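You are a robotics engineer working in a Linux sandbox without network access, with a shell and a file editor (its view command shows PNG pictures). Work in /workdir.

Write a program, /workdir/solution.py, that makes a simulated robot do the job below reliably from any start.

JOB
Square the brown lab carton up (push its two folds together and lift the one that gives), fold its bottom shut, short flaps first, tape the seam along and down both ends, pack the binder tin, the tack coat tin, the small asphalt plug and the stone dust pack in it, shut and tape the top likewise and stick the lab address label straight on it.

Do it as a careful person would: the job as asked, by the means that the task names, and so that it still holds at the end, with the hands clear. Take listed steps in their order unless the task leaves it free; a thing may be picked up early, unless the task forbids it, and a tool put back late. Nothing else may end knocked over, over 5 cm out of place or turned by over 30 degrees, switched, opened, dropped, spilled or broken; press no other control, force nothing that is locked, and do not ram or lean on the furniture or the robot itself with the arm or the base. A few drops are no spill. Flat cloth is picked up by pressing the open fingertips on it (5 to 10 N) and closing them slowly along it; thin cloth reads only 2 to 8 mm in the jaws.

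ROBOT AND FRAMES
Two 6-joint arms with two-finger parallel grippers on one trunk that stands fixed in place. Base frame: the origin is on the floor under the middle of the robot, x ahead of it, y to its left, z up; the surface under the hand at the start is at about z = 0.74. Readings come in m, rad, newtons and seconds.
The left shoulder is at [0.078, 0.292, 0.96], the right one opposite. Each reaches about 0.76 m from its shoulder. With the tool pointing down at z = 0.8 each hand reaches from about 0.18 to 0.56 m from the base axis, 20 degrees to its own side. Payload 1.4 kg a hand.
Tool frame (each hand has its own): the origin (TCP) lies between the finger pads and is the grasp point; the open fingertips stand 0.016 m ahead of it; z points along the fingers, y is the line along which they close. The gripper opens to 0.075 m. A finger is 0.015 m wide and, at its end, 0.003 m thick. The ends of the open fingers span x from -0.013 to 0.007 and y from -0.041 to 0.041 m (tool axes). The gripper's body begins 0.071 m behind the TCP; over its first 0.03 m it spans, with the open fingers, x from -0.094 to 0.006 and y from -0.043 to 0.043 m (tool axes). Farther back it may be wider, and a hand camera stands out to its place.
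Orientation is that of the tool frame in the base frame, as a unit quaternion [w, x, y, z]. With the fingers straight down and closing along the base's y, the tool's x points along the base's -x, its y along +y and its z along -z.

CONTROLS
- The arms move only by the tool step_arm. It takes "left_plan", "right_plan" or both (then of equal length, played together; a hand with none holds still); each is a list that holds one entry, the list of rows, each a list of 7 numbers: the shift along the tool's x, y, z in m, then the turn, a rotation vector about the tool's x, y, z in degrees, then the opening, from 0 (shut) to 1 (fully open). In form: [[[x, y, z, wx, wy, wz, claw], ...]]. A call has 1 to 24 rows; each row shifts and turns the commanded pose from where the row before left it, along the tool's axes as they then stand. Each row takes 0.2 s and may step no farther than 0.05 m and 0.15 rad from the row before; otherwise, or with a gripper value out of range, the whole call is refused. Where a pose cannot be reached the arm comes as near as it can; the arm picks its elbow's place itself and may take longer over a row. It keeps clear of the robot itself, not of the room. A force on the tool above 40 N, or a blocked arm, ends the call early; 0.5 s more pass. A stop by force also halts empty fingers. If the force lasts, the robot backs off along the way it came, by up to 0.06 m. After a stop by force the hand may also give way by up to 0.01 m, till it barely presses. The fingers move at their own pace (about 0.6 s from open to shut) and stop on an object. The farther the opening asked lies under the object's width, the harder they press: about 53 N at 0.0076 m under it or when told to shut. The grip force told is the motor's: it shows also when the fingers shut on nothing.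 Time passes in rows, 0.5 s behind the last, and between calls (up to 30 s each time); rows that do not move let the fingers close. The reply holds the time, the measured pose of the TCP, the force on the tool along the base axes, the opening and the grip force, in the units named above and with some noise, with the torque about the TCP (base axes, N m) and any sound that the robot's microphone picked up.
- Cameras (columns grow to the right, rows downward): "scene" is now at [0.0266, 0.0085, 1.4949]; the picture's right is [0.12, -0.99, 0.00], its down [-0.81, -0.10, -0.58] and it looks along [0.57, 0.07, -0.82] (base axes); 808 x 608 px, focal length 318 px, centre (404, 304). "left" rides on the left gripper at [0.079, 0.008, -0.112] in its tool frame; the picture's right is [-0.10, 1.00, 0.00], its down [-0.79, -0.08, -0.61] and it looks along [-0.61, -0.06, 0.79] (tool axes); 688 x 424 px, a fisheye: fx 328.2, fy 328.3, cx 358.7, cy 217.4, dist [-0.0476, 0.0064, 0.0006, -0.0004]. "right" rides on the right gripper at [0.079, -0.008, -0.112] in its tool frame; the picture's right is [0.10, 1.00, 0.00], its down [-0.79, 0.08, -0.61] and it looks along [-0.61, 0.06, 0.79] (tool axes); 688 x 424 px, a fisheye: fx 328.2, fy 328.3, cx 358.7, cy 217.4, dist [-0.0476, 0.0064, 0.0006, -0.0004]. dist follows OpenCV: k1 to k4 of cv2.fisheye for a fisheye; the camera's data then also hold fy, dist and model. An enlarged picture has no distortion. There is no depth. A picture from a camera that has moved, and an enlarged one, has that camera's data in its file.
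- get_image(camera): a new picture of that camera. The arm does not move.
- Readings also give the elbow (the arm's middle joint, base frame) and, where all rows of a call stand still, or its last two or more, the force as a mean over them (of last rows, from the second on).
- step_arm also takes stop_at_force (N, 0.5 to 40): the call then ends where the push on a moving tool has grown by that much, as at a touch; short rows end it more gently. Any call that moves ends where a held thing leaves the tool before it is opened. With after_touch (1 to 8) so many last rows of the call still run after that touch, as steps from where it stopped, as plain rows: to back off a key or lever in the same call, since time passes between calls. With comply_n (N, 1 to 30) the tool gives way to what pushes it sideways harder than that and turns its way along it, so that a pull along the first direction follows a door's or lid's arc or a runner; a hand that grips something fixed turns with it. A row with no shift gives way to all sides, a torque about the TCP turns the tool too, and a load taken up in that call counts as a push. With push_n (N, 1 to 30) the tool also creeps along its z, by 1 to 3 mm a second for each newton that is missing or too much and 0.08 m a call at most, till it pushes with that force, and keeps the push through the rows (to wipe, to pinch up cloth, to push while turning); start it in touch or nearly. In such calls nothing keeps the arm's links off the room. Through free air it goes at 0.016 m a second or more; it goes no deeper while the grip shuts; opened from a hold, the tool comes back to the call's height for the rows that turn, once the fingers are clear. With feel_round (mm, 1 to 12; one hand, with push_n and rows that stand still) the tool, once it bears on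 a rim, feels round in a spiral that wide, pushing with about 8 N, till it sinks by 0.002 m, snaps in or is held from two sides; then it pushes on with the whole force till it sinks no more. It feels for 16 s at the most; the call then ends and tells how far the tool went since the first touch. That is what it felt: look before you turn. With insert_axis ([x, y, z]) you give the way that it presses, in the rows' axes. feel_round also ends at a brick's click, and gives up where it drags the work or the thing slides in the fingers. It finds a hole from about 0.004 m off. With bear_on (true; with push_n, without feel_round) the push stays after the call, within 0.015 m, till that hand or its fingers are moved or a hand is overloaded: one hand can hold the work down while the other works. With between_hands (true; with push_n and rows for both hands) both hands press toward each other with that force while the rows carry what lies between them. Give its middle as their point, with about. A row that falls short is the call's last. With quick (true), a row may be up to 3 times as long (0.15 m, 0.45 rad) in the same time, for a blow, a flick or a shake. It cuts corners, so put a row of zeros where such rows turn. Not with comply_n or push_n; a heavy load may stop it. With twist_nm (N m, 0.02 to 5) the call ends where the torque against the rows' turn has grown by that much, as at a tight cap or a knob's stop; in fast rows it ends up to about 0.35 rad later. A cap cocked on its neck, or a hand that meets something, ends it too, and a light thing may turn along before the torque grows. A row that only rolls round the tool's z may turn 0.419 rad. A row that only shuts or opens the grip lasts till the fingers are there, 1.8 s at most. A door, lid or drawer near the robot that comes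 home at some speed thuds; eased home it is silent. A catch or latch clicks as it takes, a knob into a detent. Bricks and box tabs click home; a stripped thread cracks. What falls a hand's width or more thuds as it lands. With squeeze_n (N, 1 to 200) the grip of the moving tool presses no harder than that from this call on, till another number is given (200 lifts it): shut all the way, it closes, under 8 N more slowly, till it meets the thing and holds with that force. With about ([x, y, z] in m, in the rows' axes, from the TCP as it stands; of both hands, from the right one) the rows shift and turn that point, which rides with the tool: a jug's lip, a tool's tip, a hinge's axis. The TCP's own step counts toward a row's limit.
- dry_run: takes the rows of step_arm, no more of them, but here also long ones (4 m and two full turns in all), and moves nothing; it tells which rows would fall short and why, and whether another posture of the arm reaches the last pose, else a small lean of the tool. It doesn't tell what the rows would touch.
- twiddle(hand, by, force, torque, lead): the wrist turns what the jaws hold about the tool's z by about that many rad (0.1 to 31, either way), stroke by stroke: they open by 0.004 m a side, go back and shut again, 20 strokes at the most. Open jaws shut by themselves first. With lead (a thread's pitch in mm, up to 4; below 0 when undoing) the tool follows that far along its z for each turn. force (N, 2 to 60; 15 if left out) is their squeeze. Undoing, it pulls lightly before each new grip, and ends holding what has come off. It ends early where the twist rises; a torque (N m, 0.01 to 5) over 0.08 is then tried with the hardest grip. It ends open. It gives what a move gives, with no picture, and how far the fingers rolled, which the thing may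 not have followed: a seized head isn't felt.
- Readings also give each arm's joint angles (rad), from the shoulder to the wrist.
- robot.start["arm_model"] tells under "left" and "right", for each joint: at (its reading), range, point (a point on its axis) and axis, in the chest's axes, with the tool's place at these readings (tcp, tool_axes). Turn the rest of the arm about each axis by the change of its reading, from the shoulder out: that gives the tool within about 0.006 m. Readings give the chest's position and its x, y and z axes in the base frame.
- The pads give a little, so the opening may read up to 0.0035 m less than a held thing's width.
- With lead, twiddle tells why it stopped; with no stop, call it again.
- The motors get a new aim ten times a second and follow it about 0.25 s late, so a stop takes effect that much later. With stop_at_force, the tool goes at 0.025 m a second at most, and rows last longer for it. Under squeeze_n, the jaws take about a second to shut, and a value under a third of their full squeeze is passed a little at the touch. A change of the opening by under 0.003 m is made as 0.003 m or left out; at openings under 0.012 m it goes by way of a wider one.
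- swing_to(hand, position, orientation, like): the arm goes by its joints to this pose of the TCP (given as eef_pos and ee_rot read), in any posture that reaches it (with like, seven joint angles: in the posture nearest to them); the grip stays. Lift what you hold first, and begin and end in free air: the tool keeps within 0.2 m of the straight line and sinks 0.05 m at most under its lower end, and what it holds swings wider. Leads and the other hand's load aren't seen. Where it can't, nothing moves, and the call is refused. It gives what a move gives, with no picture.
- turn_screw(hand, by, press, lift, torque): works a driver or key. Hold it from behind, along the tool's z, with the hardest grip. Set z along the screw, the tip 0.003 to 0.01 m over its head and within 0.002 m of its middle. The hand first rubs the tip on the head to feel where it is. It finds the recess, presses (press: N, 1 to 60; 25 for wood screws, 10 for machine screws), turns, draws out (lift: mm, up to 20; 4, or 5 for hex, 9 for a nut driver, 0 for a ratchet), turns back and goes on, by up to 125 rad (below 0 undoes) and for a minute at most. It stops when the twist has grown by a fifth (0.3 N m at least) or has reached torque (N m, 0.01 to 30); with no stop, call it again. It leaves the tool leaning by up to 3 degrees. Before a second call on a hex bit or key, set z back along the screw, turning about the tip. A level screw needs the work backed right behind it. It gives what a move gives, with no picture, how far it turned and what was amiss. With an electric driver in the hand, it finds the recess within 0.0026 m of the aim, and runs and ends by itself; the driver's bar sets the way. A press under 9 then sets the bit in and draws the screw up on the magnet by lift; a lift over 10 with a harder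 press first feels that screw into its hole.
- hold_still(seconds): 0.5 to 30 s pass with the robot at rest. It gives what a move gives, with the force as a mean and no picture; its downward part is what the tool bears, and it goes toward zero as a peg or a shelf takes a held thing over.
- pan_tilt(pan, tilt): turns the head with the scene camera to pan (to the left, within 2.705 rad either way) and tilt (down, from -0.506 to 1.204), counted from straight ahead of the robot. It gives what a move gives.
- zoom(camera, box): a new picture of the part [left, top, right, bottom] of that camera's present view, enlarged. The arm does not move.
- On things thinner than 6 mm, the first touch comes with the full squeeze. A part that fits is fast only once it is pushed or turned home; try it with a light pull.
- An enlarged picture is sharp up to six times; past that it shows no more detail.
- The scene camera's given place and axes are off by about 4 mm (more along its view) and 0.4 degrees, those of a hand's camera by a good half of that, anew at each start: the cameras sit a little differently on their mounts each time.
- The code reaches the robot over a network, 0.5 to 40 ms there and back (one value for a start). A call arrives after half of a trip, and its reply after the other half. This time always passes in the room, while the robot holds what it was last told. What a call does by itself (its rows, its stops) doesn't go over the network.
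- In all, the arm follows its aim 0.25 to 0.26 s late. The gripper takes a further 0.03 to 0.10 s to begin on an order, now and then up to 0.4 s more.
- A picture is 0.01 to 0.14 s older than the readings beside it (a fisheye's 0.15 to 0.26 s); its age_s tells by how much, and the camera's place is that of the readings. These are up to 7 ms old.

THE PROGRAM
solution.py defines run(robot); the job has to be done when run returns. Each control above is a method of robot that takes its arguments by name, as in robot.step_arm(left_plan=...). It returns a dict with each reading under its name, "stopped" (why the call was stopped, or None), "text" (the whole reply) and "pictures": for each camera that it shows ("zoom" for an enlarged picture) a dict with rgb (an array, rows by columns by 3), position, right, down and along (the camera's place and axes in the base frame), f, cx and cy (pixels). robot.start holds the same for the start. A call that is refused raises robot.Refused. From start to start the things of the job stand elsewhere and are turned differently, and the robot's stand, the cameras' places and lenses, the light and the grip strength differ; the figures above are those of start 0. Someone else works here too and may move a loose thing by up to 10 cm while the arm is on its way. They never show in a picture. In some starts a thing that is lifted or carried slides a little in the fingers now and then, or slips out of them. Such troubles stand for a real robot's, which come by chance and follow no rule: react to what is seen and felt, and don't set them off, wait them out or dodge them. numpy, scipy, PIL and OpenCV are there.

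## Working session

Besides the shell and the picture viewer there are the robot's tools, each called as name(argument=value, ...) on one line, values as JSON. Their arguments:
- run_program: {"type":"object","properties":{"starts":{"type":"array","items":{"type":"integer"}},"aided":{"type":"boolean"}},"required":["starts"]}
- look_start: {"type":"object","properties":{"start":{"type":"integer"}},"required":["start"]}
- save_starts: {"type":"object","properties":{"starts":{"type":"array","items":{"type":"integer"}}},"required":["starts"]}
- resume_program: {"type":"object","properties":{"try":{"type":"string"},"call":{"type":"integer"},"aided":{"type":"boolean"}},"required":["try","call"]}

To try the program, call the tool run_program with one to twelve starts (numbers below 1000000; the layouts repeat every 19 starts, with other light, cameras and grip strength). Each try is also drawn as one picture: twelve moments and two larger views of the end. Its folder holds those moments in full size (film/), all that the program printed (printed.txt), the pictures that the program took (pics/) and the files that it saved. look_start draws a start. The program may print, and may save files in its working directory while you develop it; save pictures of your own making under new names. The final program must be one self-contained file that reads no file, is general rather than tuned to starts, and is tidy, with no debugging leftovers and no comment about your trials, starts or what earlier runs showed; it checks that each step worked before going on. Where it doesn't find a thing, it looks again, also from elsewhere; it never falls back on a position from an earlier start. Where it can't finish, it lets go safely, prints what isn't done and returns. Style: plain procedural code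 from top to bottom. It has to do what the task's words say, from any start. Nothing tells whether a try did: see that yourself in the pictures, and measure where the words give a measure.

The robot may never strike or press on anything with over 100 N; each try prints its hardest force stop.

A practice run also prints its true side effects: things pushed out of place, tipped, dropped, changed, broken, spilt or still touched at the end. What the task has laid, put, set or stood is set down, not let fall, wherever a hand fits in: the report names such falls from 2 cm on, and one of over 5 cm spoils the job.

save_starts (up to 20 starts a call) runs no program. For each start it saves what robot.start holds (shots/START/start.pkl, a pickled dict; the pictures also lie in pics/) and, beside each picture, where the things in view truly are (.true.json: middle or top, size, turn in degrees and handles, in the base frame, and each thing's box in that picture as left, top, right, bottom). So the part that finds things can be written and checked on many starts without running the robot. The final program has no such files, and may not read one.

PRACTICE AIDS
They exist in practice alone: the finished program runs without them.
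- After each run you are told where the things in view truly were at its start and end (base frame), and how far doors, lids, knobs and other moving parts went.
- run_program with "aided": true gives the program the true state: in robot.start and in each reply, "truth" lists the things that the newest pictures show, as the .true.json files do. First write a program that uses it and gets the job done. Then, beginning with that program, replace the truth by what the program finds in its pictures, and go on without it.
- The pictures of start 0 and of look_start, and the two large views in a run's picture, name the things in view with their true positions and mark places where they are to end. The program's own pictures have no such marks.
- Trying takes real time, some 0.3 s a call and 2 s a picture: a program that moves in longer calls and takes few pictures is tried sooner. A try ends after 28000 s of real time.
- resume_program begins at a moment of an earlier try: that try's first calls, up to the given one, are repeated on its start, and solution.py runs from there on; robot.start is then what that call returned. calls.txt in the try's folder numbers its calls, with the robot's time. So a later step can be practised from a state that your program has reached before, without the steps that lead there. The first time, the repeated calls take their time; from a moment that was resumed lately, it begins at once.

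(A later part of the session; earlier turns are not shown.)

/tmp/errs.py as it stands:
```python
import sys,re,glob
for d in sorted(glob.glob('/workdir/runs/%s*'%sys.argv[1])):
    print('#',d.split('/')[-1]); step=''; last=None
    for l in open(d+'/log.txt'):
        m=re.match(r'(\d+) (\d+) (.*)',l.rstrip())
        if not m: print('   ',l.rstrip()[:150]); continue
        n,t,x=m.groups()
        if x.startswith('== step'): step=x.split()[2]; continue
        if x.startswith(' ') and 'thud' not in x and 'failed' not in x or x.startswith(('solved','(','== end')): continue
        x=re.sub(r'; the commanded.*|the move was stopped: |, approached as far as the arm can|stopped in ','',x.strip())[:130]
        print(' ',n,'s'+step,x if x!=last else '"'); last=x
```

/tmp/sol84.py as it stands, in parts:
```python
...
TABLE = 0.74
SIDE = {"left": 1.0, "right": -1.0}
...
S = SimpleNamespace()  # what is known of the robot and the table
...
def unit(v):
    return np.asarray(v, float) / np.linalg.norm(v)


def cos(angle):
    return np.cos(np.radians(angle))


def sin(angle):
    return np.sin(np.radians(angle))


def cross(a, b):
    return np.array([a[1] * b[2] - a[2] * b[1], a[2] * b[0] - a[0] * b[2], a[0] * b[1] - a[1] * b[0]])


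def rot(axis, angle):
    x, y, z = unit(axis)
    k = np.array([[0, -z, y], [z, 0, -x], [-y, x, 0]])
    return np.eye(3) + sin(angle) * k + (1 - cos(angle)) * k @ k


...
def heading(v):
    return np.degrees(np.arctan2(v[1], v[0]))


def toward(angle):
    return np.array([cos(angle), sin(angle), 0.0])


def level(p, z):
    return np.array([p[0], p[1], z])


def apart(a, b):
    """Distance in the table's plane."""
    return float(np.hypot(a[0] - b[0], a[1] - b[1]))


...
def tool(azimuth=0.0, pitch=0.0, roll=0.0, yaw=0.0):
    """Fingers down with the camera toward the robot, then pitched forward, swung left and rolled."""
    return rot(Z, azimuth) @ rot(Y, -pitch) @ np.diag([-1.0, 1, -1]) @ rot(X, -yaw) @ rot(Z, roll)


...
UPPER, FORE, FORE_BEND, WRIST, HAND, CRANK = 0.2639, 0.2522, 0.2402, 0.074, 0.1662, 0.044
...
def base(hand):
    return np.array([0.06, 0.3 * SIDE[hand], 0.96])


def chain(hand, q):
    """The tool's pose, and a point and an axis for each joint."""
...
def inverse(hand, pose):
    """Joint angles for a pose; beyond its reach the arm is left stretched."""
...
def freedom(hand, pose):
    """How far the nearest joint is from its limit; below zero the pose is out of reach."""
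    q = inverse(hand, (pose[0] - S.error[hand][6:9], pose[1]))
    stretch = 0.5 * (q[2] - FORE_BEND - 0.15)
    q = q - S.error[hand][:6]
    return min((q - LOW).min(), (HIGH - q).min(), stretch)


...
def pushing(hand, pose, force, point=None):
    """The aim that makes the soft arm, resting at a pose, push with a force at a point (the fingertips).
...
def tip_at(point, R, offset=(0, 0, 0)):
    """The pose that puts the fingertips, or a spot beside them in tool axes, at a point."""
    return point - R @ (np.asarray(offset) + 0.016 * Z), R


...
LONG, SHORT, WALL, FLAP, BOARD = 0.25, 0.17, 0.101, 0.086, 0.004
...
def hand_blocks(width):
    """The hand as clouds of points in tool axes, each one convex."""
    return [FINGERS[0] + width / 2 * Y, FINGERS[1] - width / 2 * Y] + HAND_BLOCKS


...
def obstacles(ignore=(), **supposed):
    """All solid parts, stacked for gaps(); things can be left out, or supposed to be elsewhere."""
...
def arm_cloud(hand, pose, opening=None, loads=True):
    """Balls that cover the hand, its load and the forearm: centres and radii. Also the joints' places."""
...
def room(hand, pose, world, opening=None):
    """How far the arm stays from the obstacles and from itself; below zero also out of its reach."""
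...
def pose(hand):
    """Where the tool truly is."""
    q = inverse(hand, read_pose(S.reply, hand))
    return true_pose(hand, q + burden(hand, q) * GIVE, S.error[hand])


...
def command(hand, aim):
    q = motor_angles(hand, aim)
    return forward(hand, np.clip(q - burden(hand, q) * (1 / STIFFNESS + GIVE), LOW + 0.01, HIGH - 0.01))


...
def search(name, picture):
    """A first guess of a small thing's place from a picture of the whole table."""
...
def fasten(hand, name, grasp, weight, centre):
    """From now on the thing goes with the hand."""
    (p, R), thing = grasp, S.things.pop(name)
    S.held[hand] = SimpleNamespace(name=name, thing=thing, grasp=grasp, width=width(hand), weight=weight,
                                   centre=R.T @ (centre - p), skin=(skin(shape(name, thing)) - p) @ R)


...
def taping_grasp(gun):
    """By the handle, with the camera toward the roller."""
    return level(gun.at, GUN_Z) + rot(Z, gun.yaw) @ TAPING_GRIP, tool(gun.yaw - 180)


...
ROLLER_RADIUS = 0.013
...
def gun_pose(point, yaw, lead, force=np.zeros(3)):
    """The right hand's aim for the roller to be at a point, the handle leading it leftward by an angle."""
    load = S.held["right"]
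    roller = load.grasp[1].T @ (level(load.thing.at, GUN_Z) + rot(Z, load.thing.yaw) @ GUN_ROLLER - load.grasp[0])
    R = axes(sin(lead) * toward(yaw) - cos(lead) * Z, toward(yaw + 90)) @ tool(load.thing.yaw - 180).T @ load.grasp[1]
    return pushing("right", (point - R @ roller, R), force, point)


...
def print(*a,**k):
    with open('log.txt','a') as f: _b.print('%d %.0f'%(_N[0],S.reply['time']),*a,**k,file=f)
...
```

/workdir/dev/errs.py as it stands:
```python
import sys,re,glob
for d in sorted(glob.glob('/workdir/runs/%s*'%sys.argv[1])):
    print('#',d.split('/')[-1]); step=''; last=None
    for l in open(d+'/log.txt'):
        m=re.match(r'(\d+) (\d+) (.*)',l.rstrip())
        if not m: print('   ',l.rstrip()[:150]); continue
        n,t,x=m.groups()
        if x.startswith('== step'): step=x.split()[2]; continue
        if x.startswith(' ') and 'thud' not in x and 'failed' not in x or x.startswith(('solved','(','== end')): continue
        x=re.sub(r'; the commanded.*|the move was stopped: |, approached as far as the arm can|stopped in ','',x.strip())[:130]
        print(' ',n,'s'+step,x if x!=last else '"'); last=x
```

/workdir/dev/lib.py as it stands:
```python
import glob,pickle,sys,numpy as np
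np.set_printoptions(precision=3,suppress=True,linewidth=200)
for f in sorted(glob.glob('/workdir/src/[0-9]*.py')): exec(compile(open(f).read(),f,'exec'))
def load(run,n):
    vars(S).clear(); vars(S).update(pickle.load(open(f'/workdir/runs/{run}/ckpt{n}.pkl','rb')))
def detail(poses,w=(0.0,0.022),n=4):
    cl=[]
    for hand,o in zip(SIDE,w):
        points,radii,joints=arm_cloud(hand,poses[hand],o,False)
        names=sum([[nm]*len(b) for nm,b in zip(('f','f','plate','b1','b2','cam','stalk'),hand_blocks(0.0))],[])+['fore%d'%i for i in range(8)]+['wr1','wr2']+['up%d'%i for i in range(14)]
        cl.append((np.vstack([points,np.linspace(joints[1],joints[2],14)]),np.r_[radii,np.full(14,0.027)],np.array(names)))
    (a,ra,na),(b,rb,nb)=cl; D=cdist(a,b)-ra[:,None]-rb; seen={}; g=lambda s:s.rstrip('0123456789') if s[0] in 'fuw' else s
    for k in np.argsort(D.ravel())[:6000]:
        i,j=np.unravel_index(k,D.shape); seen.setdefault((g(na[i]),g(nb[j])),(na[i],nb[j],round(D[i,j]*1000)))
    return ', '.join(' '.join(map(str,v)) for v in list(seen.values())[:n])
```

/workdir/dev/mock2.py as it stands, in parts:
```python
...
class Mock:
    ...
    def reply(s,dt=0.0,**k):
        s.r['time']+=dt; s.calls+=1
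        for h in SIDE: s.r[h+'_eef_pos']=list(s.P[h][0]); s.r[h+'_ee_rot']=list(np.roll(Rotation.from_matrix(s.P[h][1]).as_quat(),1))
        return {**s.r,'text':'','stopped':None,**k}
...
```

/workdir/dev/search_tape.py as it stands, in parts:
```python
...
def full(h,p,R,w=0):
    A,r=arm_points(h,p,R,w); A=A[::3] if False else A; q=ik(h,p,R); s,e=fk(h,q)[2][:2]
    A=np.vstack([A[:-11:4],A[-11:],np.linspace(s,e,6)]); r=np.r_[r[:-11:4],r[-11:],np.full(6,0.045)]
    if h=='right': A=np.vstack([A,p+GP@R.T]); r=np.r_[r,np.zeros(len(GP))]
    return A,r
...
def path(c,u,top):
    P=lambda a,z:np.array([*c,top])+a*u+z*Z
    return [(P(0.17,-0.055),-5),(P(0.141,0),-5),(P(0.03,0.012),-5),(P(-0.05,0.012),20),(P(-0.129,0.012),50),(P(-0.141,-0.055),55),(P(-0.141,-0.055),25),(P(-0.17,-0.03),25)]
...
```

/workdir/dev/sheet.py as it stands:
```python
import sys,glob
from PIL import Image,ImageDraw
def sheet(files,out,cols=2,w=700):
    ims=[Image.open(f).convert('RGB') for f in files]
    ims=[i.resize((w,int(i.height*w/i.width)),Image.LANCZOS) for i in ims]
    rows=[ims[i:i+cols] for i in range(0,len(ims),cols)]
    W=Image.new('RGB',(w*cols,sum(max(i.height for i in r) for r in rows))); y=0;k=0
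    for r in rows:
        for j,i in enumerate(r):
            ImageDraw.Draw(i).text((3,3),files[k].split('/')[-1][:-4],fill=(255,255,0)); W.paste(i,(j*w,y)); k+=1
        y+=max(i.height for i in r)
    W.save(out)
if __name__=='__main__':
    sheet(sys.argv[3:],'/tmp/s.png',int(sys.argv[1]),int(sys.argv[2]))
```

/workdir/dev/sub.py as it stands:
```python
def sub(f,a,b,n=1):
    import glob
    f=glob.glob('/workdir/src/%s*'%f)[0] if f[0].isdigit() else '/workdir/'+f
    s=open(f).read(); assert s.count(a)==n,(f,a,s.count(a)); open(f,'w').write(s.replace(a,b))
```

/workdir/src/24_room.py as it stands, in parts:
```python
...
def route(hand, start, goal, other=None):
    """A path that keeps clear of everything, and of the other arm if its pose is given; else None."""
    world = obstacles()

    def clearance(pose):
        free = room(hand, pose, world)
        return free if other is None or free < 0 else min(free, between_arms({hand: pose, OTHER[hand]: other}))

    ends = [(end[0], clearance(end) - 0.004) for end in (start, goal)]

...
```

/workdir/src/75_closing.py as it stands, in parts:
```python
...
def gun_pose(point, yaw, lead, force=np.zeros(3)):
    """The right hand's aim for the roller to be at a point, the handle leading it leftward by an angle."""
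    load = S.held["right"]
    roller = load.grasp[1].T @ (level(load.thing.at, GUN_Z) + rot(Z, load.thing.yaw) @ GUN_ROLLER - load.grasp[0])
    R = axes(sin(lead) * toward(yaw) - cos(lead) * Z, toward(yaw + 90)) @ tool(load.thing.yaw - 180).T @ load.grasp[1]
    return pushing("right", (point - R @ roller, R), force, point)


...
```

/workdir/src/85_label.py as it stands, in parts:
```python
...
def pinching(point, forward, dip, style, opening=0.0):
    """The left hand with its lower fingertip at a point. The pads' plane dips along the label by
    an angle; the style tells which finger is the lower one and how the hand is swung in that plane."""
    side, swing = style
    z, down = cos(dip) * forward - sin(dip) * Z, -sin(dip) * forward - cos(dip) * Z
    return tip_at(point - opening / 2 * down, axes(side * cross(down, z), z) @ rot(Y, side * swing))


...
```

```bash
cd /workdir; cat > /tmp/c.py <<'EOF'
exec(open('/workdir/dev/lib.py').read())
import re, collections
S.held=dict.fromkeys(SIDE); S.claw={}
names=('f','f','plate','b1','b2','cam','stalk')
def cloud(h,p,o):
    bl=hand_blocks(o); pts=np.vstack(bl)@p[1].T+p[0]; lab=sum([[n]*len(b) for n,b in zip(names,bl)],[])
    q=inverse(h,p); j=chain(h,q)[1]; out=np.array([np.cos(q[0]),np.sin(q[0]),0])
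    d=out*np.sin(q[1]+q[2])+Z*np.cos(q[1]+q[2])
    ex={'el':np.array([j[2]]),'kn':np.array([j[3]-0.192*d]),'tube':np.linspace(j[3]-0.17*d,j[3]-0.07*d,6),'wr':np.linspace(j[3]-0.05*d,j[3],3),'knu':np.linspace(j[3],j[4],3)[1:],'up':np.linspace(j[1],j[2],14)[:-2]}
    for k,v in ex.items(): pts=np.vstack([pts,v]); lab+=[k]*len(v)
    return pts,np.array(lab)
G=['f','plate','b1','b2','cam','stalk','el','kn','tube','wr','knu','up']
def D(l,r,o=(0,0.022)):
    (a,la),(b,lb)=cloud('left',l,o[0]),cloud('right',r,o[1]); d=cdist(a,b)
    d=np.array([d[la==g].min(0) for g in G]); return np.array([d[:,lb==g].min(1) for g in G]).T
ok,bad=[],[]
for f in glob.glob('runs/085*/arms.pkl'):
    for left,r,t in pickle.load(open(f,'rb')):
        m=re.search(r'\(row (\d+): ([^;]*);',t)
        if t.startswith('every'): ok+=[D(left[-1],r)]
        elif m and t.startswith('left') and 'right hand' not in t and 'other arm' in m.group(2) and int(m.group(1))>3:
            k=int(m.group(1))-1; bad.append(D(left[k],r)); ok.append(D(left[k-1],r))
n0,m0=len(ok),len(bad)
d=pickle.load(open(glob.glob('runs/026*/dry.pkl')[0],'rb'))
print([repr(y)[:200] for y in d[0][3:]], len(d[0][2]))
for x in d:
    if x[0]!='arms': continue
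    t=x[-1]; m=re.search(r'\(row (\d+): ([^;]*);',t)
    if m and t.startswith('right') and 'left hand' not in t and 'other arm' in m.group(2) and int(m.group(1))>2:
        k=int(m.group(1))-1; bad.append(D(x[1],x[2][k],(0,0))); ok.append(D(x[1],x[2][k-1],(0,0)))
ok,bad=np.array(ok),np.array(bad); print(len(ok),len(bad))
x0=np.array([5,8,8,8,15,5,45,60,45,50,45,45])/1000
def mins(A,r): return (A-r[:,None]-r).reshape(len(A),-1).min(1)
def res(x): return np.r_[np.minimum(mins(ok,x),0),np.maximum(mins(bad,x),0),0.05*(x-x0)]
best=min((least_squares(res,x0+np.random.default_rng(s).uniform(-0.015,0.015,len(G)),loss='soft_l1',f_scale=0.003) for s in range(10)),key=lambda r:r.cost)
print(dict(zip(G,(best.x*1000).round().tolist())))
for r in (best.x,np.array([10,10,10,10,20,10,45,60,46,55,46,46])/1000):
  for o,b in((ok[:n0],bad[:m0]),(ok[n0:],bad[m0:])):
    print('ok',np.percentile(mins(o,r)*1000,(0,2,10,50)).round(),'bad',np.percentile(mins(b,r)*1000,(50,90,98,100)).round())
    print(collections.Counter(tuple(G[i] for i in np.unravel_index((A-r[:,None]-r).argmin(),(len(G),)*2)) for A in b))
EOF
python3 /tmp/c.py
```

```text
["'right hand would fall short: row 16, 17, 18, 19, 20, 21, 22, 23 (row 16: the arm would meet the other arm; short by 0.004 m and 0.0 rad; another posture of the arm reaches the last pose)'"] 23
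367 305
{'f': -2.0, 'plate': 3.0, 'b1': 1.0, 'b2': 10.0, 'cam': -3.0, 'stalk': -4.0, 'el': 44.0, 'kn': 62.0, 'tube': 43.0, 'wr': 52.0, 'knu': 27.0, 'up': 47.0}
ok [-14.  -9.  -4.   3.] bad [-3.  6. 13. 22.]
Counter({('kn', 'kn'): 69, ('wr', 'kn'): 37, ('tube', 'kn'): 35, ('up', 'b2'): 28, ('b2', 'kn'): 8, ('up', 'wr'): 5, ('el', 'kn'): 5, ('b2', 'el'): 4, ('up', 'kn'): 3, ('wr', 'tube'): 2, ('tube', 'tube'): 2, ('b2', 'up'): 1, ('wr', 'cam'): 1})
ok [-11. -10.  -5.   2.] bad [-2. 10. 17. 23.]
Counter({('b2', 'b2'): 31, ('plate', 'b2'): 17, ('plate', 'plate'): 16, ('b1', 'b2'): 10, ('b2', 'plate'): 9, ('plate', 'b1'): 6, ('b1', 'plate'): 6, ('b2', 'b1'): 4, ('cam', 'b2'): 3, ('b2', 'cam'): 1, ('cam', 'knu'): 1, ('knu', 'cam'): 1})
ok [-39. -24.  -7.   3.] bad [-2.  8. 14. 25.]
Counter({('kn', 'kn'): 56, ('tube', 'kn'): 39, ('wr', 'kn'): 39, ('up', 'b2'): 24, ('b2', 'kn'): 8, ('up', 'wr'): 7, ('el', 'kn'): 6, ('b2', 'cam'): 6, ('b2', 'el'): 4, ('tube', 'tube'): 4, ('wr', 'cam'): 3, ('up', 'kn'): 2, ('wr', 'tube'): 1, ('b2', 'up'): 1})
ok [-45. -41. -25. -14.] bad [-16.   2.  10.  14.]
Counter({('plate', 'plate'): 13, ('plate', 'b1'): 13, ('b1', 'plate'): 10, ('plate', 'cam'): 6, ('cam', 'cam'): 6, ('b2', 'b2'): 6, ('f', 'plate'): 5, ('plate', 'knu'): 4, ('cam', 'knu'): 4, ('plate', 'f'): 4, ('b1', 'b2'): 4, ('plate', 'b2'): 4, ('b1', 'b1'): 3, ('f', 'cam'): 3, ('cam', 'b1'): 2, ('cam', 'plate'): 2, ('b1', 'f'): 2, ('knu', 'cam'): 2, ('b2', 'plate'): 2, ('cam', 'b2'): 2, ('b1', 'knu'): 2, ('f', 'f'): 2, ('f', 'b1'): 1, ('cam', 'f'): 1, ('b2', 'b1'): 1, ('knu', 'b1'): 1})
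```

```bash
cd /workdir; cat src/60_handling.py src/70_turning.py
```

```text
# ---------------------------------------------------------------- taking and putting down

HOVER = 0.07


def carried(grasp, thing, target):
    """The hand's pose when the thing that it grasps has got to a target."""
    turn = rot(Z, target.yaw - thing.yaw)
    return level(target.at, 0) + turn @ (grasp[0] - level(thing.at, 0)), turn @ grasp[1]


def above(pose, height):
    return moved(pose, height * (Z - pose[1][:, 2]) / 2)


def access(hand, pose, world, opening):
    """The room at a pose and above it."""
    return (room(hand, stop, world, opening) for stop in (pose, eased(hand, above(pose, HOVER))))


def choose(options, measure, what, enough=0.012, least=0.0):
    option, free = roomiest(options, measure, enough)
    if free < least:
        raise Trouble(f"there is no room to {what}")
    return option


def spot(hand, name):
    """Check with the hand's camera that a thing is still in its place; gives that place more exactly."""
    known = S.things[name]
    wait(0.5)
    seen = refine(name, photo(hand), known)
    if not seen or apart(seen.at, known.at) > 0.015:
        raise Trouble(f"the {name} is no longer where it was")
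    return changed(seen, yaw=known.yaw + (seen.yaw - known.yaw + 90) % 180 - 90)


def fasten(hand, name, grasp, weight, centre):
    """From now on the thing goes with the hand."""
    (p, R), thing = grasp, S.things.pop(name)
    S.held[hand] = SimpleNamespace(name=name, thing=thing, grasp=grasp, width=width(hand), weight=weight,
                                   centre=R.T @ (centre - p), skin=(skin(shape(name, thing)) - p) @ R)


def check_load(hand):
    load = S.held[hand]
    if load and abs(width(hand) - load.width) > 0.006:
        S.held[hand], S.things[load.name] = None, changed(load.thing, at=pose(hand)[0][:2])
        raise Trouble(f"the {load.name} slipped out of the fingers")


def take(hand, name, grasp, opening, size, weight, squeeze):
    travel({hand: above(grasp, HOVER)}, opening)
    seen = spot(hand, name)
    grasp = carried(grasp, S.things[name], seen)
    note(name, seen)
    move({hand: [above(grasp, 0.02)]}, 0.012)
    move({hand: [grasp]}, 0.005)
    settle({hand: grasp})
    grip(hand, 0.0, squeeze_n=squeeze)
    wait(0.8)
    if abs(width(hand) - size) > 0.006:
        grip(hand, opening)
        raise Trouble(f"the {name} was not gripped")
    fasten(hand, name, grasp, weight, level(seen.at, grasp[0][2]) + 0.01 * toward(seen.yaw) * (name == "gun"))
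    S.held[hand].opening = opening


def lift(hand):
    move({hand: [above(S.held[hand].grasp, 0.04)]}, 0.006)
    check_load(hand)


def lower(hand, goal, opening):
    """Set the load down and let go of it."""
    check_load(hand)
    move({hand: [moved(goal, 0.012 * Z)]})
    settle({hand: moved(goal, 0.012 * Z)}, 0.002)
    shift(hand, -0.015 * Z, 0.004)
    check_load(hand)
    S.held[hand] = None
    play({hand: [S.aim[hand]] * 2})
    grip(hand, opening)


def put_down(hand, target):
    load = S.held[hand]
    goal = carried(load.grasp, load.thing, target)
    travel({hand: above(goal, 0.04)})
    lower(hand, goal, load.opening)
    S.things[load.name] = target
    move({hand: [above(S.aim[hand], HOVER)]}, 0.015)


def withdraw():
    """Back out of whatever the hands were doing, and put back what they hold."""
    for hand in sorted(SIDE, key=lambda hand: bool(S.held[hand])):
        here, world = pose(hand), obstacles()
        free = room(hand, here, world)
        if free < 0.02 and apart(here[0], PARK[hand][0]) > 0.05:
            ways = (0.08 * Z, -0.08 * here[1][:, 2], 0.05 * (Z + SIDE[hand] * Y), 0.06 * SIDE[hand] * Y)
            out, _ = roomiest([moved(here, way) for way in ways],
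                              lambda end: (room(hand, between(here, end, s), world) - free for s in (0.3, 0.6, 1)), -0.004)
            move({hand: [here, out]})
        if S.held[OTHER[hand]]:
            park(hand)
    for hand, load in S.held.items():
        if load and load.name != "label":
            check_load(hand)
            put_down(hand, load.thing)
    park()


# ---------------------------------------------------------------- the tape gun's places

GUN_OPENING = 0.05
TAPING_GRIP = np.array([-0.055, -0.018, 0.003])


def moving_grasps(gun):
    """By the handle, with the camera toward its end."""
    return [(level(gun.at, GUN_Z) + rot(Z, gun.yaw) @ [along, -0.018, 0.003], tool(gun.yaw, pitch))
            for pitch, along in product((0, 12, -12), (-0.075, -0.06))]


def taping_grasp(gun):
    """By the handle, with the camera toward the roller."""
    return level(gun.at, GUN_Z) + rot(Z, gun.yaw) @ TAPING_GRIP, tool(gun.yaw - 180)


def regauge_gun():
    """The gun may slide and swivel in the fingers; the hand's camera tells how it now lies in them.
    The first look, while it is still flat on the table, is the zero for the swivel."""
    load, looks, (p, R) = S.held["right"], LOOKS["gun"], pose("right")

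    def grasp(n):
        turn = load.grasp[1] @ rot(Y, n[2])
        return load.grasp[0] + turn @ [n[0], 0, n[1]], turn

    def parts_for(n):
        turn = R @ grasp(n)[1].T
        return placed(looks.parts[1:], p + turn @ (level(load.thing.at, GUN_Z) - grasp(n)[0]), turn @ rot(Z, load.thing.yaw))

    view = aimed(photo("right"), parts_for(np.zeros(3))[0].centre, 0.09, 300)
    fit = match(view, "red", parts_for, np.zeros(3), [0.004, 0, 3])
    if fit.share < 0.85:
        raise Trouble("the gun does not lie right in the fingers")
    load.grasp = grasp(fit.numbers - vars(load).setdefault("zero", fit.numbers[2] * Z))


def take_gun(grasp):
    take("right", "gun", grasp, GUN_OPENING, 0.022, 4.9, 200)


def move_gun(targets, for_taping):
    """Carry the gun to the first of some places that has room."""
    gun, here = S.things["gun"], obstacles()

    def measures(option):
        target, grasp = option
        yield from access("right", grasp, here, GUN_OPENING)
        yield spacing("gun", target) - 0.02 * for_taping
        there = obstacles(gun=target)
        yield from access("right", carried(grasp, gun, target), there, GUN_OPENING)
        if for_taping:
            yield from access("right", taping_grasp(target), there, GUN_OPENING)

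    grasps = sorted(moving_grasps(gun), key=lambda grasp: -min(0.012, *access("right", grasp, here, GUN_OPENING)))
    enough = min(0.012, *access("right", grasps[0], here, GUN_OPENING)) - 0.002
    target, grasp = choose(product(targets, grasps[:3]), measures, "put the gun down", enough)
    take_gun(grasp)
    lift("right")
    if S.gun_home is None:
        S.gun_home = S.held["right"].thing
    put_down("right", target)
    if apart(locate("gun").at, target.at) > 0.025:
        raise Trouble("the gun is not where it was put")


def stage_gun():
    """Out of the carton's way, and turned so that it can be taken for taping."""
    locate("gun")
    front, _, right, _ = S.table
    stages = [SimpleNamespace(at=(base("right") + reach * toward(azimuth))[:2], yaw=azimuth + turn)
              for reach, azimuth, turn in product((0.3, 0.34, 0.38, 0.42), range(-75, 0, 8), (95, 80, 110))]
    hubs = [(stage, stage.at + (rot(Z, stage.yaw) @ GUN_HUB)[:2]) for stage in stages]
    move_gun([stage for stage, (x, y) in sorted(hubs, key=lambda pair: max(pair[1][1], -0.58))
              if x > front + 0.075 and y > right + 0.075], True)


def return_gun():
    """The carton makes way first."""
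    home = stacked(shape("gun", S.gun_home))
    bring_carton(lambda carton: [place for y in (-0.04, 0.02) for place in places(carton, work_places(carton)[0].at[0], y)
                                 if gaps(home, skin(shape("carton", place))).min() > 0.05], 0.03)
    locate("gun")
    move_gun([changed(S.gun_home, at=S.gun_home.at + (dx, dy)) for dx, dy in product((0, 0.02, -0.02), (0, -0.02, 0.02))], False)


# ---------------------------------------------------------------- carrying and turning the carton

TIP_EDGE = 0.007 * X  # the fingertips' edge on the camera's side
SHUT = (90, 90, 90, 90)
CLASP_FORCE = 11


def quartered(carton):
    """The carton after a quarter turn that takes its near side up."""
    if carton.stance != "lying":
        return changed(carton, stance="lying", upper=carton.lower, lower=carton.upper)
    return changed(carton, stance="upright" if carton.lower == SHUT else "on flaps")


def clasp(hand, hold, stop, out=0.0, force=0.0):
    """Open fingertips on an end wall at a stop of the carton's flight. They hold only if they lean less than 45."""
    (swing, lean, roll), (point, yaw, done) = hold, stop
    inward = SIDE[hand] * toward(yaw)
    R = leaning(inward, sin(swing - done) * toward(yaw + 90) - cos(swing - done) * Z, lean) @ rot(Z, roll)
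    touch = point - inward * (LONG / 2 + BOARD + out)
    return pushing(hand, tip_at(touch, R, cos(roll) * TIP_EDGE), force * inward, touch)


def flight(carton, target, turn, offset):
    """The carton's way just over the table: the point that the hands hold, the yaw and the turn so far."""
    centre, u, v = frame(carton)
    held = centre + offset[0] * v + offset[1] * Z
    profile = (np.vstack([corners(a) for a in shape("carton", carton)]) - held) @ np.column_stack([v, Z])
    end = carton_centre(target) + (offset[0] * cos(turn) + offset[1] * sin(turn)) * toward(target.yaw + 90)
    stops = []
    for share in np.linspace(0, 1, 19 if turn else 5):
        depth = (profile @ [sin(turn * share), -cos(turn * share)]).max()
        stops.append((level(held + (end - held) * share, TABLE + depth),
                      carton.yaw + (target.yaw - carton.yaw) * share, turn * share))
    return stops


def carry_carton(targets, turn=0):
    """Between both hands to the first of some places that has room, with a quarter turn if asked."""
    carton, others, here = S.things["carton"], obstacles(["carton"]), obstacles()
    rise = (0.025 if turn else 0.012) * Z
    holds = list(product((58, 50, 66, 42) if turn else (0, 15, -15, 30, -30, 45, -45), (35, 30, 38), (0, 180)))
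    if not turn:
        offsets = [(0, 0)] if carton.stance == "on flaps" else [(0, 0.025), (0, 0.037)]
    elif carton.stance == "lying":
        offsets = [(-0.022 * (carton.lower == SHUT), up) for up in (0.03, 0.04, 0.015)]
    else:
        offsets = [(0, 0), (-0.02, 0)]

    def best_hold(hand, target, offset):
        stops, there = flight(carton, target, turn, offset), obstacles(carton=target)

        def measures(hold):
            for stop, world in ((stops[0], here), (stops[-1], there)):
                yield room(hand, clasp(hand, hold, stop, 0.02), world, OPEN)
                yield room(hand, clasp(hand, hold, stop), others, OPEN)
                yield 0.4 * freedom(hand, clasp(hand, hold, stop, 0, CLASP_FORCE)) + 0.004
            yield from (room(hand, moved(clasp(hand, hold, stop), rise), others, OPEN) for stop in stops[1::4])
        return roomiest(holds, measures, 0.01)

    def measures(option):
        yield spacing("carton", option[0]) - 0.005
        yield from (best_hold(hand, *option)[1] for hand in SIDE)

    target, offset = choose(product(targets, offsets), measures, "carry the carton", 0.007)
    stops, chosen = flight(carton, target, turn, offset), {hand: best_hold(hand, target, offset)[0] for hand in SIDE}

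    def hands(stop, up=0.0, out=0.0, force=0.0):
        return {hand: moved(clasp(hand, hold, stop, out, force), up * rise) for hand, hold in chosen.items()}

    def check():
        if abs(np.linalg.norm(tip("left") - tip("right")) - LONG - 0.012) > 0.022:
            raise Trouble("the carton is not between the hands")

    travel(hands(stops[0], out=0.03), OPEN)
    move(together(hands(stops[0], out=0.01), hands(stops[0]), hands(stops[0], force=CLASP_FORCE)), 0.008)
    check()
    move(together(*(hands(stop, 1, force=CLASP_FORCE) for stop in stops)), 0.012)
    move(together(hands(stops[-1], force=CLASP_FORCE)), 0.005)
    note("carton", target)
    check()
    move(together(hands(stops[-1], force=5), hands(stops[-1]), hands(stops[-1], out=0.03)), 0.008)


def places(carton, x, y, spread=0.02):
    """Places for the carton round a wanted one, the nearest first."""
    steps = sorted(product((0, -1, 1, -2), (0, -1, 1, -2, 2)), key=lambda step: np.hypot(*step))
    return [changed(carton, at=np.array([x, y]) + spread * np.array(step), yaw=-90.0, fold=90.0) for step in steps
            if x + spread * step[0] > S.table[0] + 0.095]


def work_places(carton):
    return places(carton, max(0.39, S.table[0] + 0.125), -0.12)


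def taping_places(carton):
    return places(carton, 0.405, -0.16)


def turning_places(carton):
    return work_places(carton)[:1] + [changed(place, yaw=yaw) for y, yaw in ((-0.08, -90.0), (-0.12, -102.0))
                                      for place in places(carton, max(0.37, S.table[0] + 0.125), y)[:9]]


def bring_carton(targets, tolerance=0.025):
    """See to it that the carton stands square to the robot at one of some places."""
    for _ in range(3):
        survey()
        carton = see_carton()
        wanted = choose(targets(carton), lambda place: [spacing("carton", place)], "put the carton", 0.017)
        if apart(carton.at, wanted.at) < tolerance and abs(carton.yaw - wanted.yaw) < 200 * tolerance:
            return carton
        carry_carton([place for place in targets(carton) if apart(place.at, wanted.at) < tolerance])
    raise Trouble("the carton does not stay where it is put")


def turn_carton(stance):
    for _ in range(4):
        survey()
        guesses = [S.things["carton"]]
        for _ in range(3):
            guesses.append(quartered(guesses[-1]))
        carton = see_carton(*guesses)
        if carton.stance == stance:
            return
        carry_carton(turning_places(quartered(carton)), 90)
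    raise Trouble("the carton does not stand")
```

```bash
cd /workdir; cat > /tmp/e.py <<'EOF'
import sys; sys.path.insert(0,'dev')
from sub import sub
sub('24','''def between_arms(aims, loads=True):
    """The robot goes by the commanded poses when it keeps its arms apart."""
    (a, ra), (b, rb) = ((np.vstack([points, np.linspace(joints[1], joints[2], 14)]), np.r_[radii, np.full(14, 0.027)])
                        for points, radii, joints in (arm_cloud(hand, command(hand, aims[hand]), None, loads) for hand in SIDE))
    return (cdist(a, b) - ra[:, None] - rb).min() - 0.02
''','''def whole_arm(hand, aim, loads):
    """Like arm_cloud, for all links and with the berth that the robot gives them. It goes by the commanded pose."""
    points, _, (_, shoulder, elbow, wrist, knuckle, _) = arm_cloud(hand, command(hand, aim), None, loads)
    tube = rot(cross(Z, wrist - base(hand)), np.degrees(FORE_BEND)) @ unit(wrist - elbow)
    links = ((np.linspace(shoulder, elbow, 14), 0.047), ([wrist - 0.192 * tube], 0.062), ([knuckle], 0.04),
             (np.linspace(wrist - 0.17 * tube, wrist - 0.07 * tube, 6), 0.044), (np.linspace(wrist - 0.05 * tube, wrist, 3), 0.052))
    balls = ((points[:-10], 0.01), *links)
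    return np.vstack([centres for centres, _ in balls]), np.array([radius for centres, radius in balls for _ in centres])


def between_arms(aims, loads=True):
    (a, ra), (b, rb) = (whole_arm(hand, aims[hand], loads) for hand in SIDE)
    return (cdist(a, b) - ra[:, None] - rb).min()
''')
EOF
python3 /tmp/e.py; ls runs/084_start120 runs/084_start114| head -80; python3 dev/errs.py 084
```

```text
runs/084_start114:
calib.pkl
calls.txt
ckpt0.pkl
ckpt1.pkl
ckpt10.pkl
ckpt11.pkl
ckpt12.pkl
ckpt13.pkl
ckpt14.pkl
ckpt15.pkl
ckpt16.pkl
ckpt17.pkl
ckpt18.pkl
ckpt19.pkl
ckpt2.pkl
ckpt3.pkl
ckpt4.pkl
ckpt5.pkl
ckpt6.pkl
ckpt7.pkl
ckpt8.pkl
ckpt9.pkl
film
film.png
log.txt
pics
printed.txt
solution.py
tail_bottom.pkl
tail_bottom_left.png
tail_bottom_right.png

runs/084_start120:
calib.pkl
calls.txt
ckpt0.pkl
ckpt1.pkl
ckpt10.pkl
ckpt11.pkl
ckpt12.pkl
ckpt2.pkl
ckpt3.pkl
ckpt4.pkl
ckpt5.pkl
ckpt6.pkl
ckpt7.pkl
ckpt8.pkl
ckpt9.pkl
film
film.png
log.txt
pics
printed.txt
solution.py
# 084_start100
  416 s14 see_carton failed namespace(numbers=array([  0.449,  -0.116, -92.35 ,  90.   ]), score=4962.321407639981, share=0.8626950699206231
  416 s14 pack: the carton is not seen as it should be
  420 s14 withdraw: row 7 (right hand): the held thing left the tool
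  422 s14 withdraw: the binder tin slipped out of the fingers
  599 s16 pack: row 5 (right hand): the held thing left the tool
  599 s16 withdraw: the tack coat tin slipped out of the fingers
  756 s19 tape_seam: right hand out of reach: row 3 (row 3: joint 6 at its end (1 is at the shoulder); short by 0.004 m and 0.14 rad)
  765 s19 tape_seam: the gun is no longer where it was
  774 s19 "
  783 s19 "
  785 s19 FAILED tape its top
# 084_start104
  363 s14 see_carton failed namespace(numbers=array([  0.46,  -0.12, -90.8 ,  90.  ]), score=5280.948329401016, share=0.8735022511776658, vi
  363 s14 pack: the carton is not seen as it should be
  409 s14 see_carton failed namespace(numbers=array([  0.459,  -0.123, -91.6  ,  90.   ]), score=4939.631488895417, share=0.8456221304852656
  409 s14 pack: the carton is not seen as it should be
  426 s14 pack: the binder tin is no longer where it was
  427 s14 withdraw: no free way was found for the arm
  497 s14 see_carton failed namespace(numbers=array([  0.407,  -0.118, -84.3  ,  90.   ]), score=2915.2784581184387, share=0.861697079171022
  497 s14 pack: the carton is not seen as it should be
  506 s14 FAILED pack the binder tin
# 084_start110
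  218 s12 tape_seam: the gun is no longer where it was
  226 s12 "
  234 s12 "
  242 s12 "
  243 s12 FAILED tape its bottom
# 084_start114
  124 s7 keep_in_reach: row 3 (right hand): the held thing left the tool
  124 s7 withdraw: the small asphalt plug slipped out of the fingers
  456 s15 pack: the stone dust pack is no longer where it was
  576 s16 pack: row 8 (right hand): the held thing left the tool
  576 s16 withdraw: the tack coat tin slipped out of the fingers
  799 s19 tape_seam: left hand out of reach: row 4 (row 4: the arm would meet the other arm; short by 0.005 m and 0.0 rad)
  853 s19 tape_seam: left hand out of reach: row 6 (row 6: the arm would meet the other arm; short by 0.005 m and 0.017 rad)
  893 s19 tape_seam: row 5 (right hand): the held thing left the tool
  895 s19 withdraw: the gun slipped out of the fingers
  939 s19 tape_seam: left hand out of reach: row 5 (row 5: the arm would meet the other arm; short by 0.006 m and 0.017 rad)
  955 s19 FAILED tape its top
# 084_start120
  260 s12 tape_seam: left hand out of reach: row 14 (row 14: the arm would meet the other arm; short by 0.004 m and 0.017 rad)
  313 s12 tape_seam: left hand out of reach: row 12 (row 12: the arm would meet the other arm; short by 0.003 m and 0.017 rad)
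  366 s12 tape_seam: left hand out of reach: row 11 (row 11: the arm would meet the other arm; short by 0.008 m and 0.035 rad)
  420 s12 tape_seam: left hand out of reach: row 10 (row 10: the arm would meet the other arm; short by 0.005 m and 0.017 rad)
  433 s12 FAILED tape its bottom
# 084_start125
  259 s12 tape_seam: left hand out of reach: row 4 (row 4: the arm would meet the other arm; short by 0.006 m and 0.0 rad)
  313 s12 tape_seam: left hand out of reach: row 3 (row 3: the arm would meet the other arm; short by 0.006 m and 0.0 rad)
  370 s12 tape_seam: left hand out of reach: row 4 (row 4: the arm would meet the other arm; short by 0.008 m and 0.0 rad)
  615 s15 pack: left hand out of reach: row 1 (row 1: the arm is stretched; short by 0.005 m and 0.017 rad)
  676 s15 see_carton failed namespace(numbers=array([  0.411,  -0.114, -82.7  ,  90.   ]), score=3067.1365466713905, share=0.834694079732801
  676 s15 pack: the carton is not seen as it should be
  706 s15 see_carton failed namespace(numbers=array([  0.422,  -0.109, -76.25 ,  90.   ]), score=3397.267331188917, share=0.8322835809065843
  706 s15 pack: the carton is not seen as it should be
  741 s15 see_carton failed namespace(numbers=array([  0.422,  -0.109, -76.25 ,  90.   ]), score=3574.0106661200525, share=0.848099838916165
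  741 s15 pack: the carton is not seen as it should be
  751 s15 FAILED pack the stone dust pack
```

```bash
cd /workdir; cat > /tmp/d.py <<'EOF'
exec(open('/workdir/dev/lib.py').read())
from multiprocessing import Pool
load('084_start114',12)
gunthing=S.things['gun']; g=taping_grasp(gunthing)
S.error={h:np.zeros(9) for h in SIDE}
S.reply['right_grip_width']=0.022; S.claw={'left':0.0,'right':0.0}
fasten('right','gun',g,4.9,level(gunthing.at,g[0][2])+0.01*toward(gunthing.yaw))
top, wall = WALL / 2 + BOARD + ROLLER_RADIUS, LONG / 2 + BOARD + ROLLER_RADIUS
def work(a):
    x,y,z,yaw=a
    centre=np.array([x,y,z]); u=toward(yaw); v=toward(yaw+90); S.things={}
    world=obstacles()
    def gun(along,height,lead,force=np.zeros(3)): return gun_pose(centre+along*u+height*Z-0.002*v,yaw,lead,force)
    def brace(style,up=0.0,force=0.0):
        point=centre+(WALL/2+BOARD+up)*Z+style[2]*u+style[0]*v
        return pushing('left',tip_at(point,tool(heading(point-base('left')),style[1],95,style[3])),-force*(Z+u/4))
    res=[]
    for lead in (68,77,85,92):
        G=[gun(-0.157,top-0.021,lead),gun(0.003-wall,top-0.043,lead,6*u),gun(0.003-wall,top-0.071,lead,6*u),gun(-0.165,top-0.075,lead)]
        r=min(room('right',G[-1],world),*(0.4*freedom('right',p) for p in G))
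        for style in product((0.04,-0.035,0.06),(15,25,35),(-0.04,-0.07,-0.01),(0,-15)):
            B=[brace(style,0.03),brace(style,0,12)]
            m=min(between_arms({'left':B[1],'right':p},False) for p in (G[0],G[2]))
            if m<-0.01: continue
            m=min(m,between_arms({'left':B[0],'right':G[0]},False),between_arms({'left':brace(style),'right':gun(-0.15,top-0.021,lead)})+0.01,*(0.4*freedom('left',b) for b in B))
            res.append((round(min(m,r+0.01)*1000),lead,style,round(r*1000)))
    res.sort(key=lambda r:-r[0])
    first=min(0.4*freedom('right',p) for p in (gun(wall+0.035,-0.005,-5),gun(wall,-0.005,-5,-4*u),gun(0.118,top+0.008,-5),gun(0.118,top,-5,-8*Z),gun(0.02,top,-5,-9*Z)))
    return a,round(first*1000),res[:3]
with Pool(8) as P:
    for r in P.imap(work,[(x,y,z,-90) for z in (TABLE+0.1365,TABLE+0.0525) for x in (0.385,0.405,0.425,0.445) for y in (-0.2,-0.16,-0.12,-0.08)]): print(r)
EOF
nproc; time python3 /tmp/d.py; python3 dev/sheet.py 2 800 runs/084_start1{00,14}/tail_bottom_{left,right}.png
```

```text
2Traceback (most recent call last):
  File "/tmp/d.py", line 6, in <module>
    S.reply['right_grip_width']=0.022; S.claw={'left':0.0,'right':0.0}
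    ^^^^^^^
AttributeError: 'types.SimpleNamespace' object has no attribute 'reply'

real	0m0.377s
user	0m0.479s
sys	0m0.063s
```

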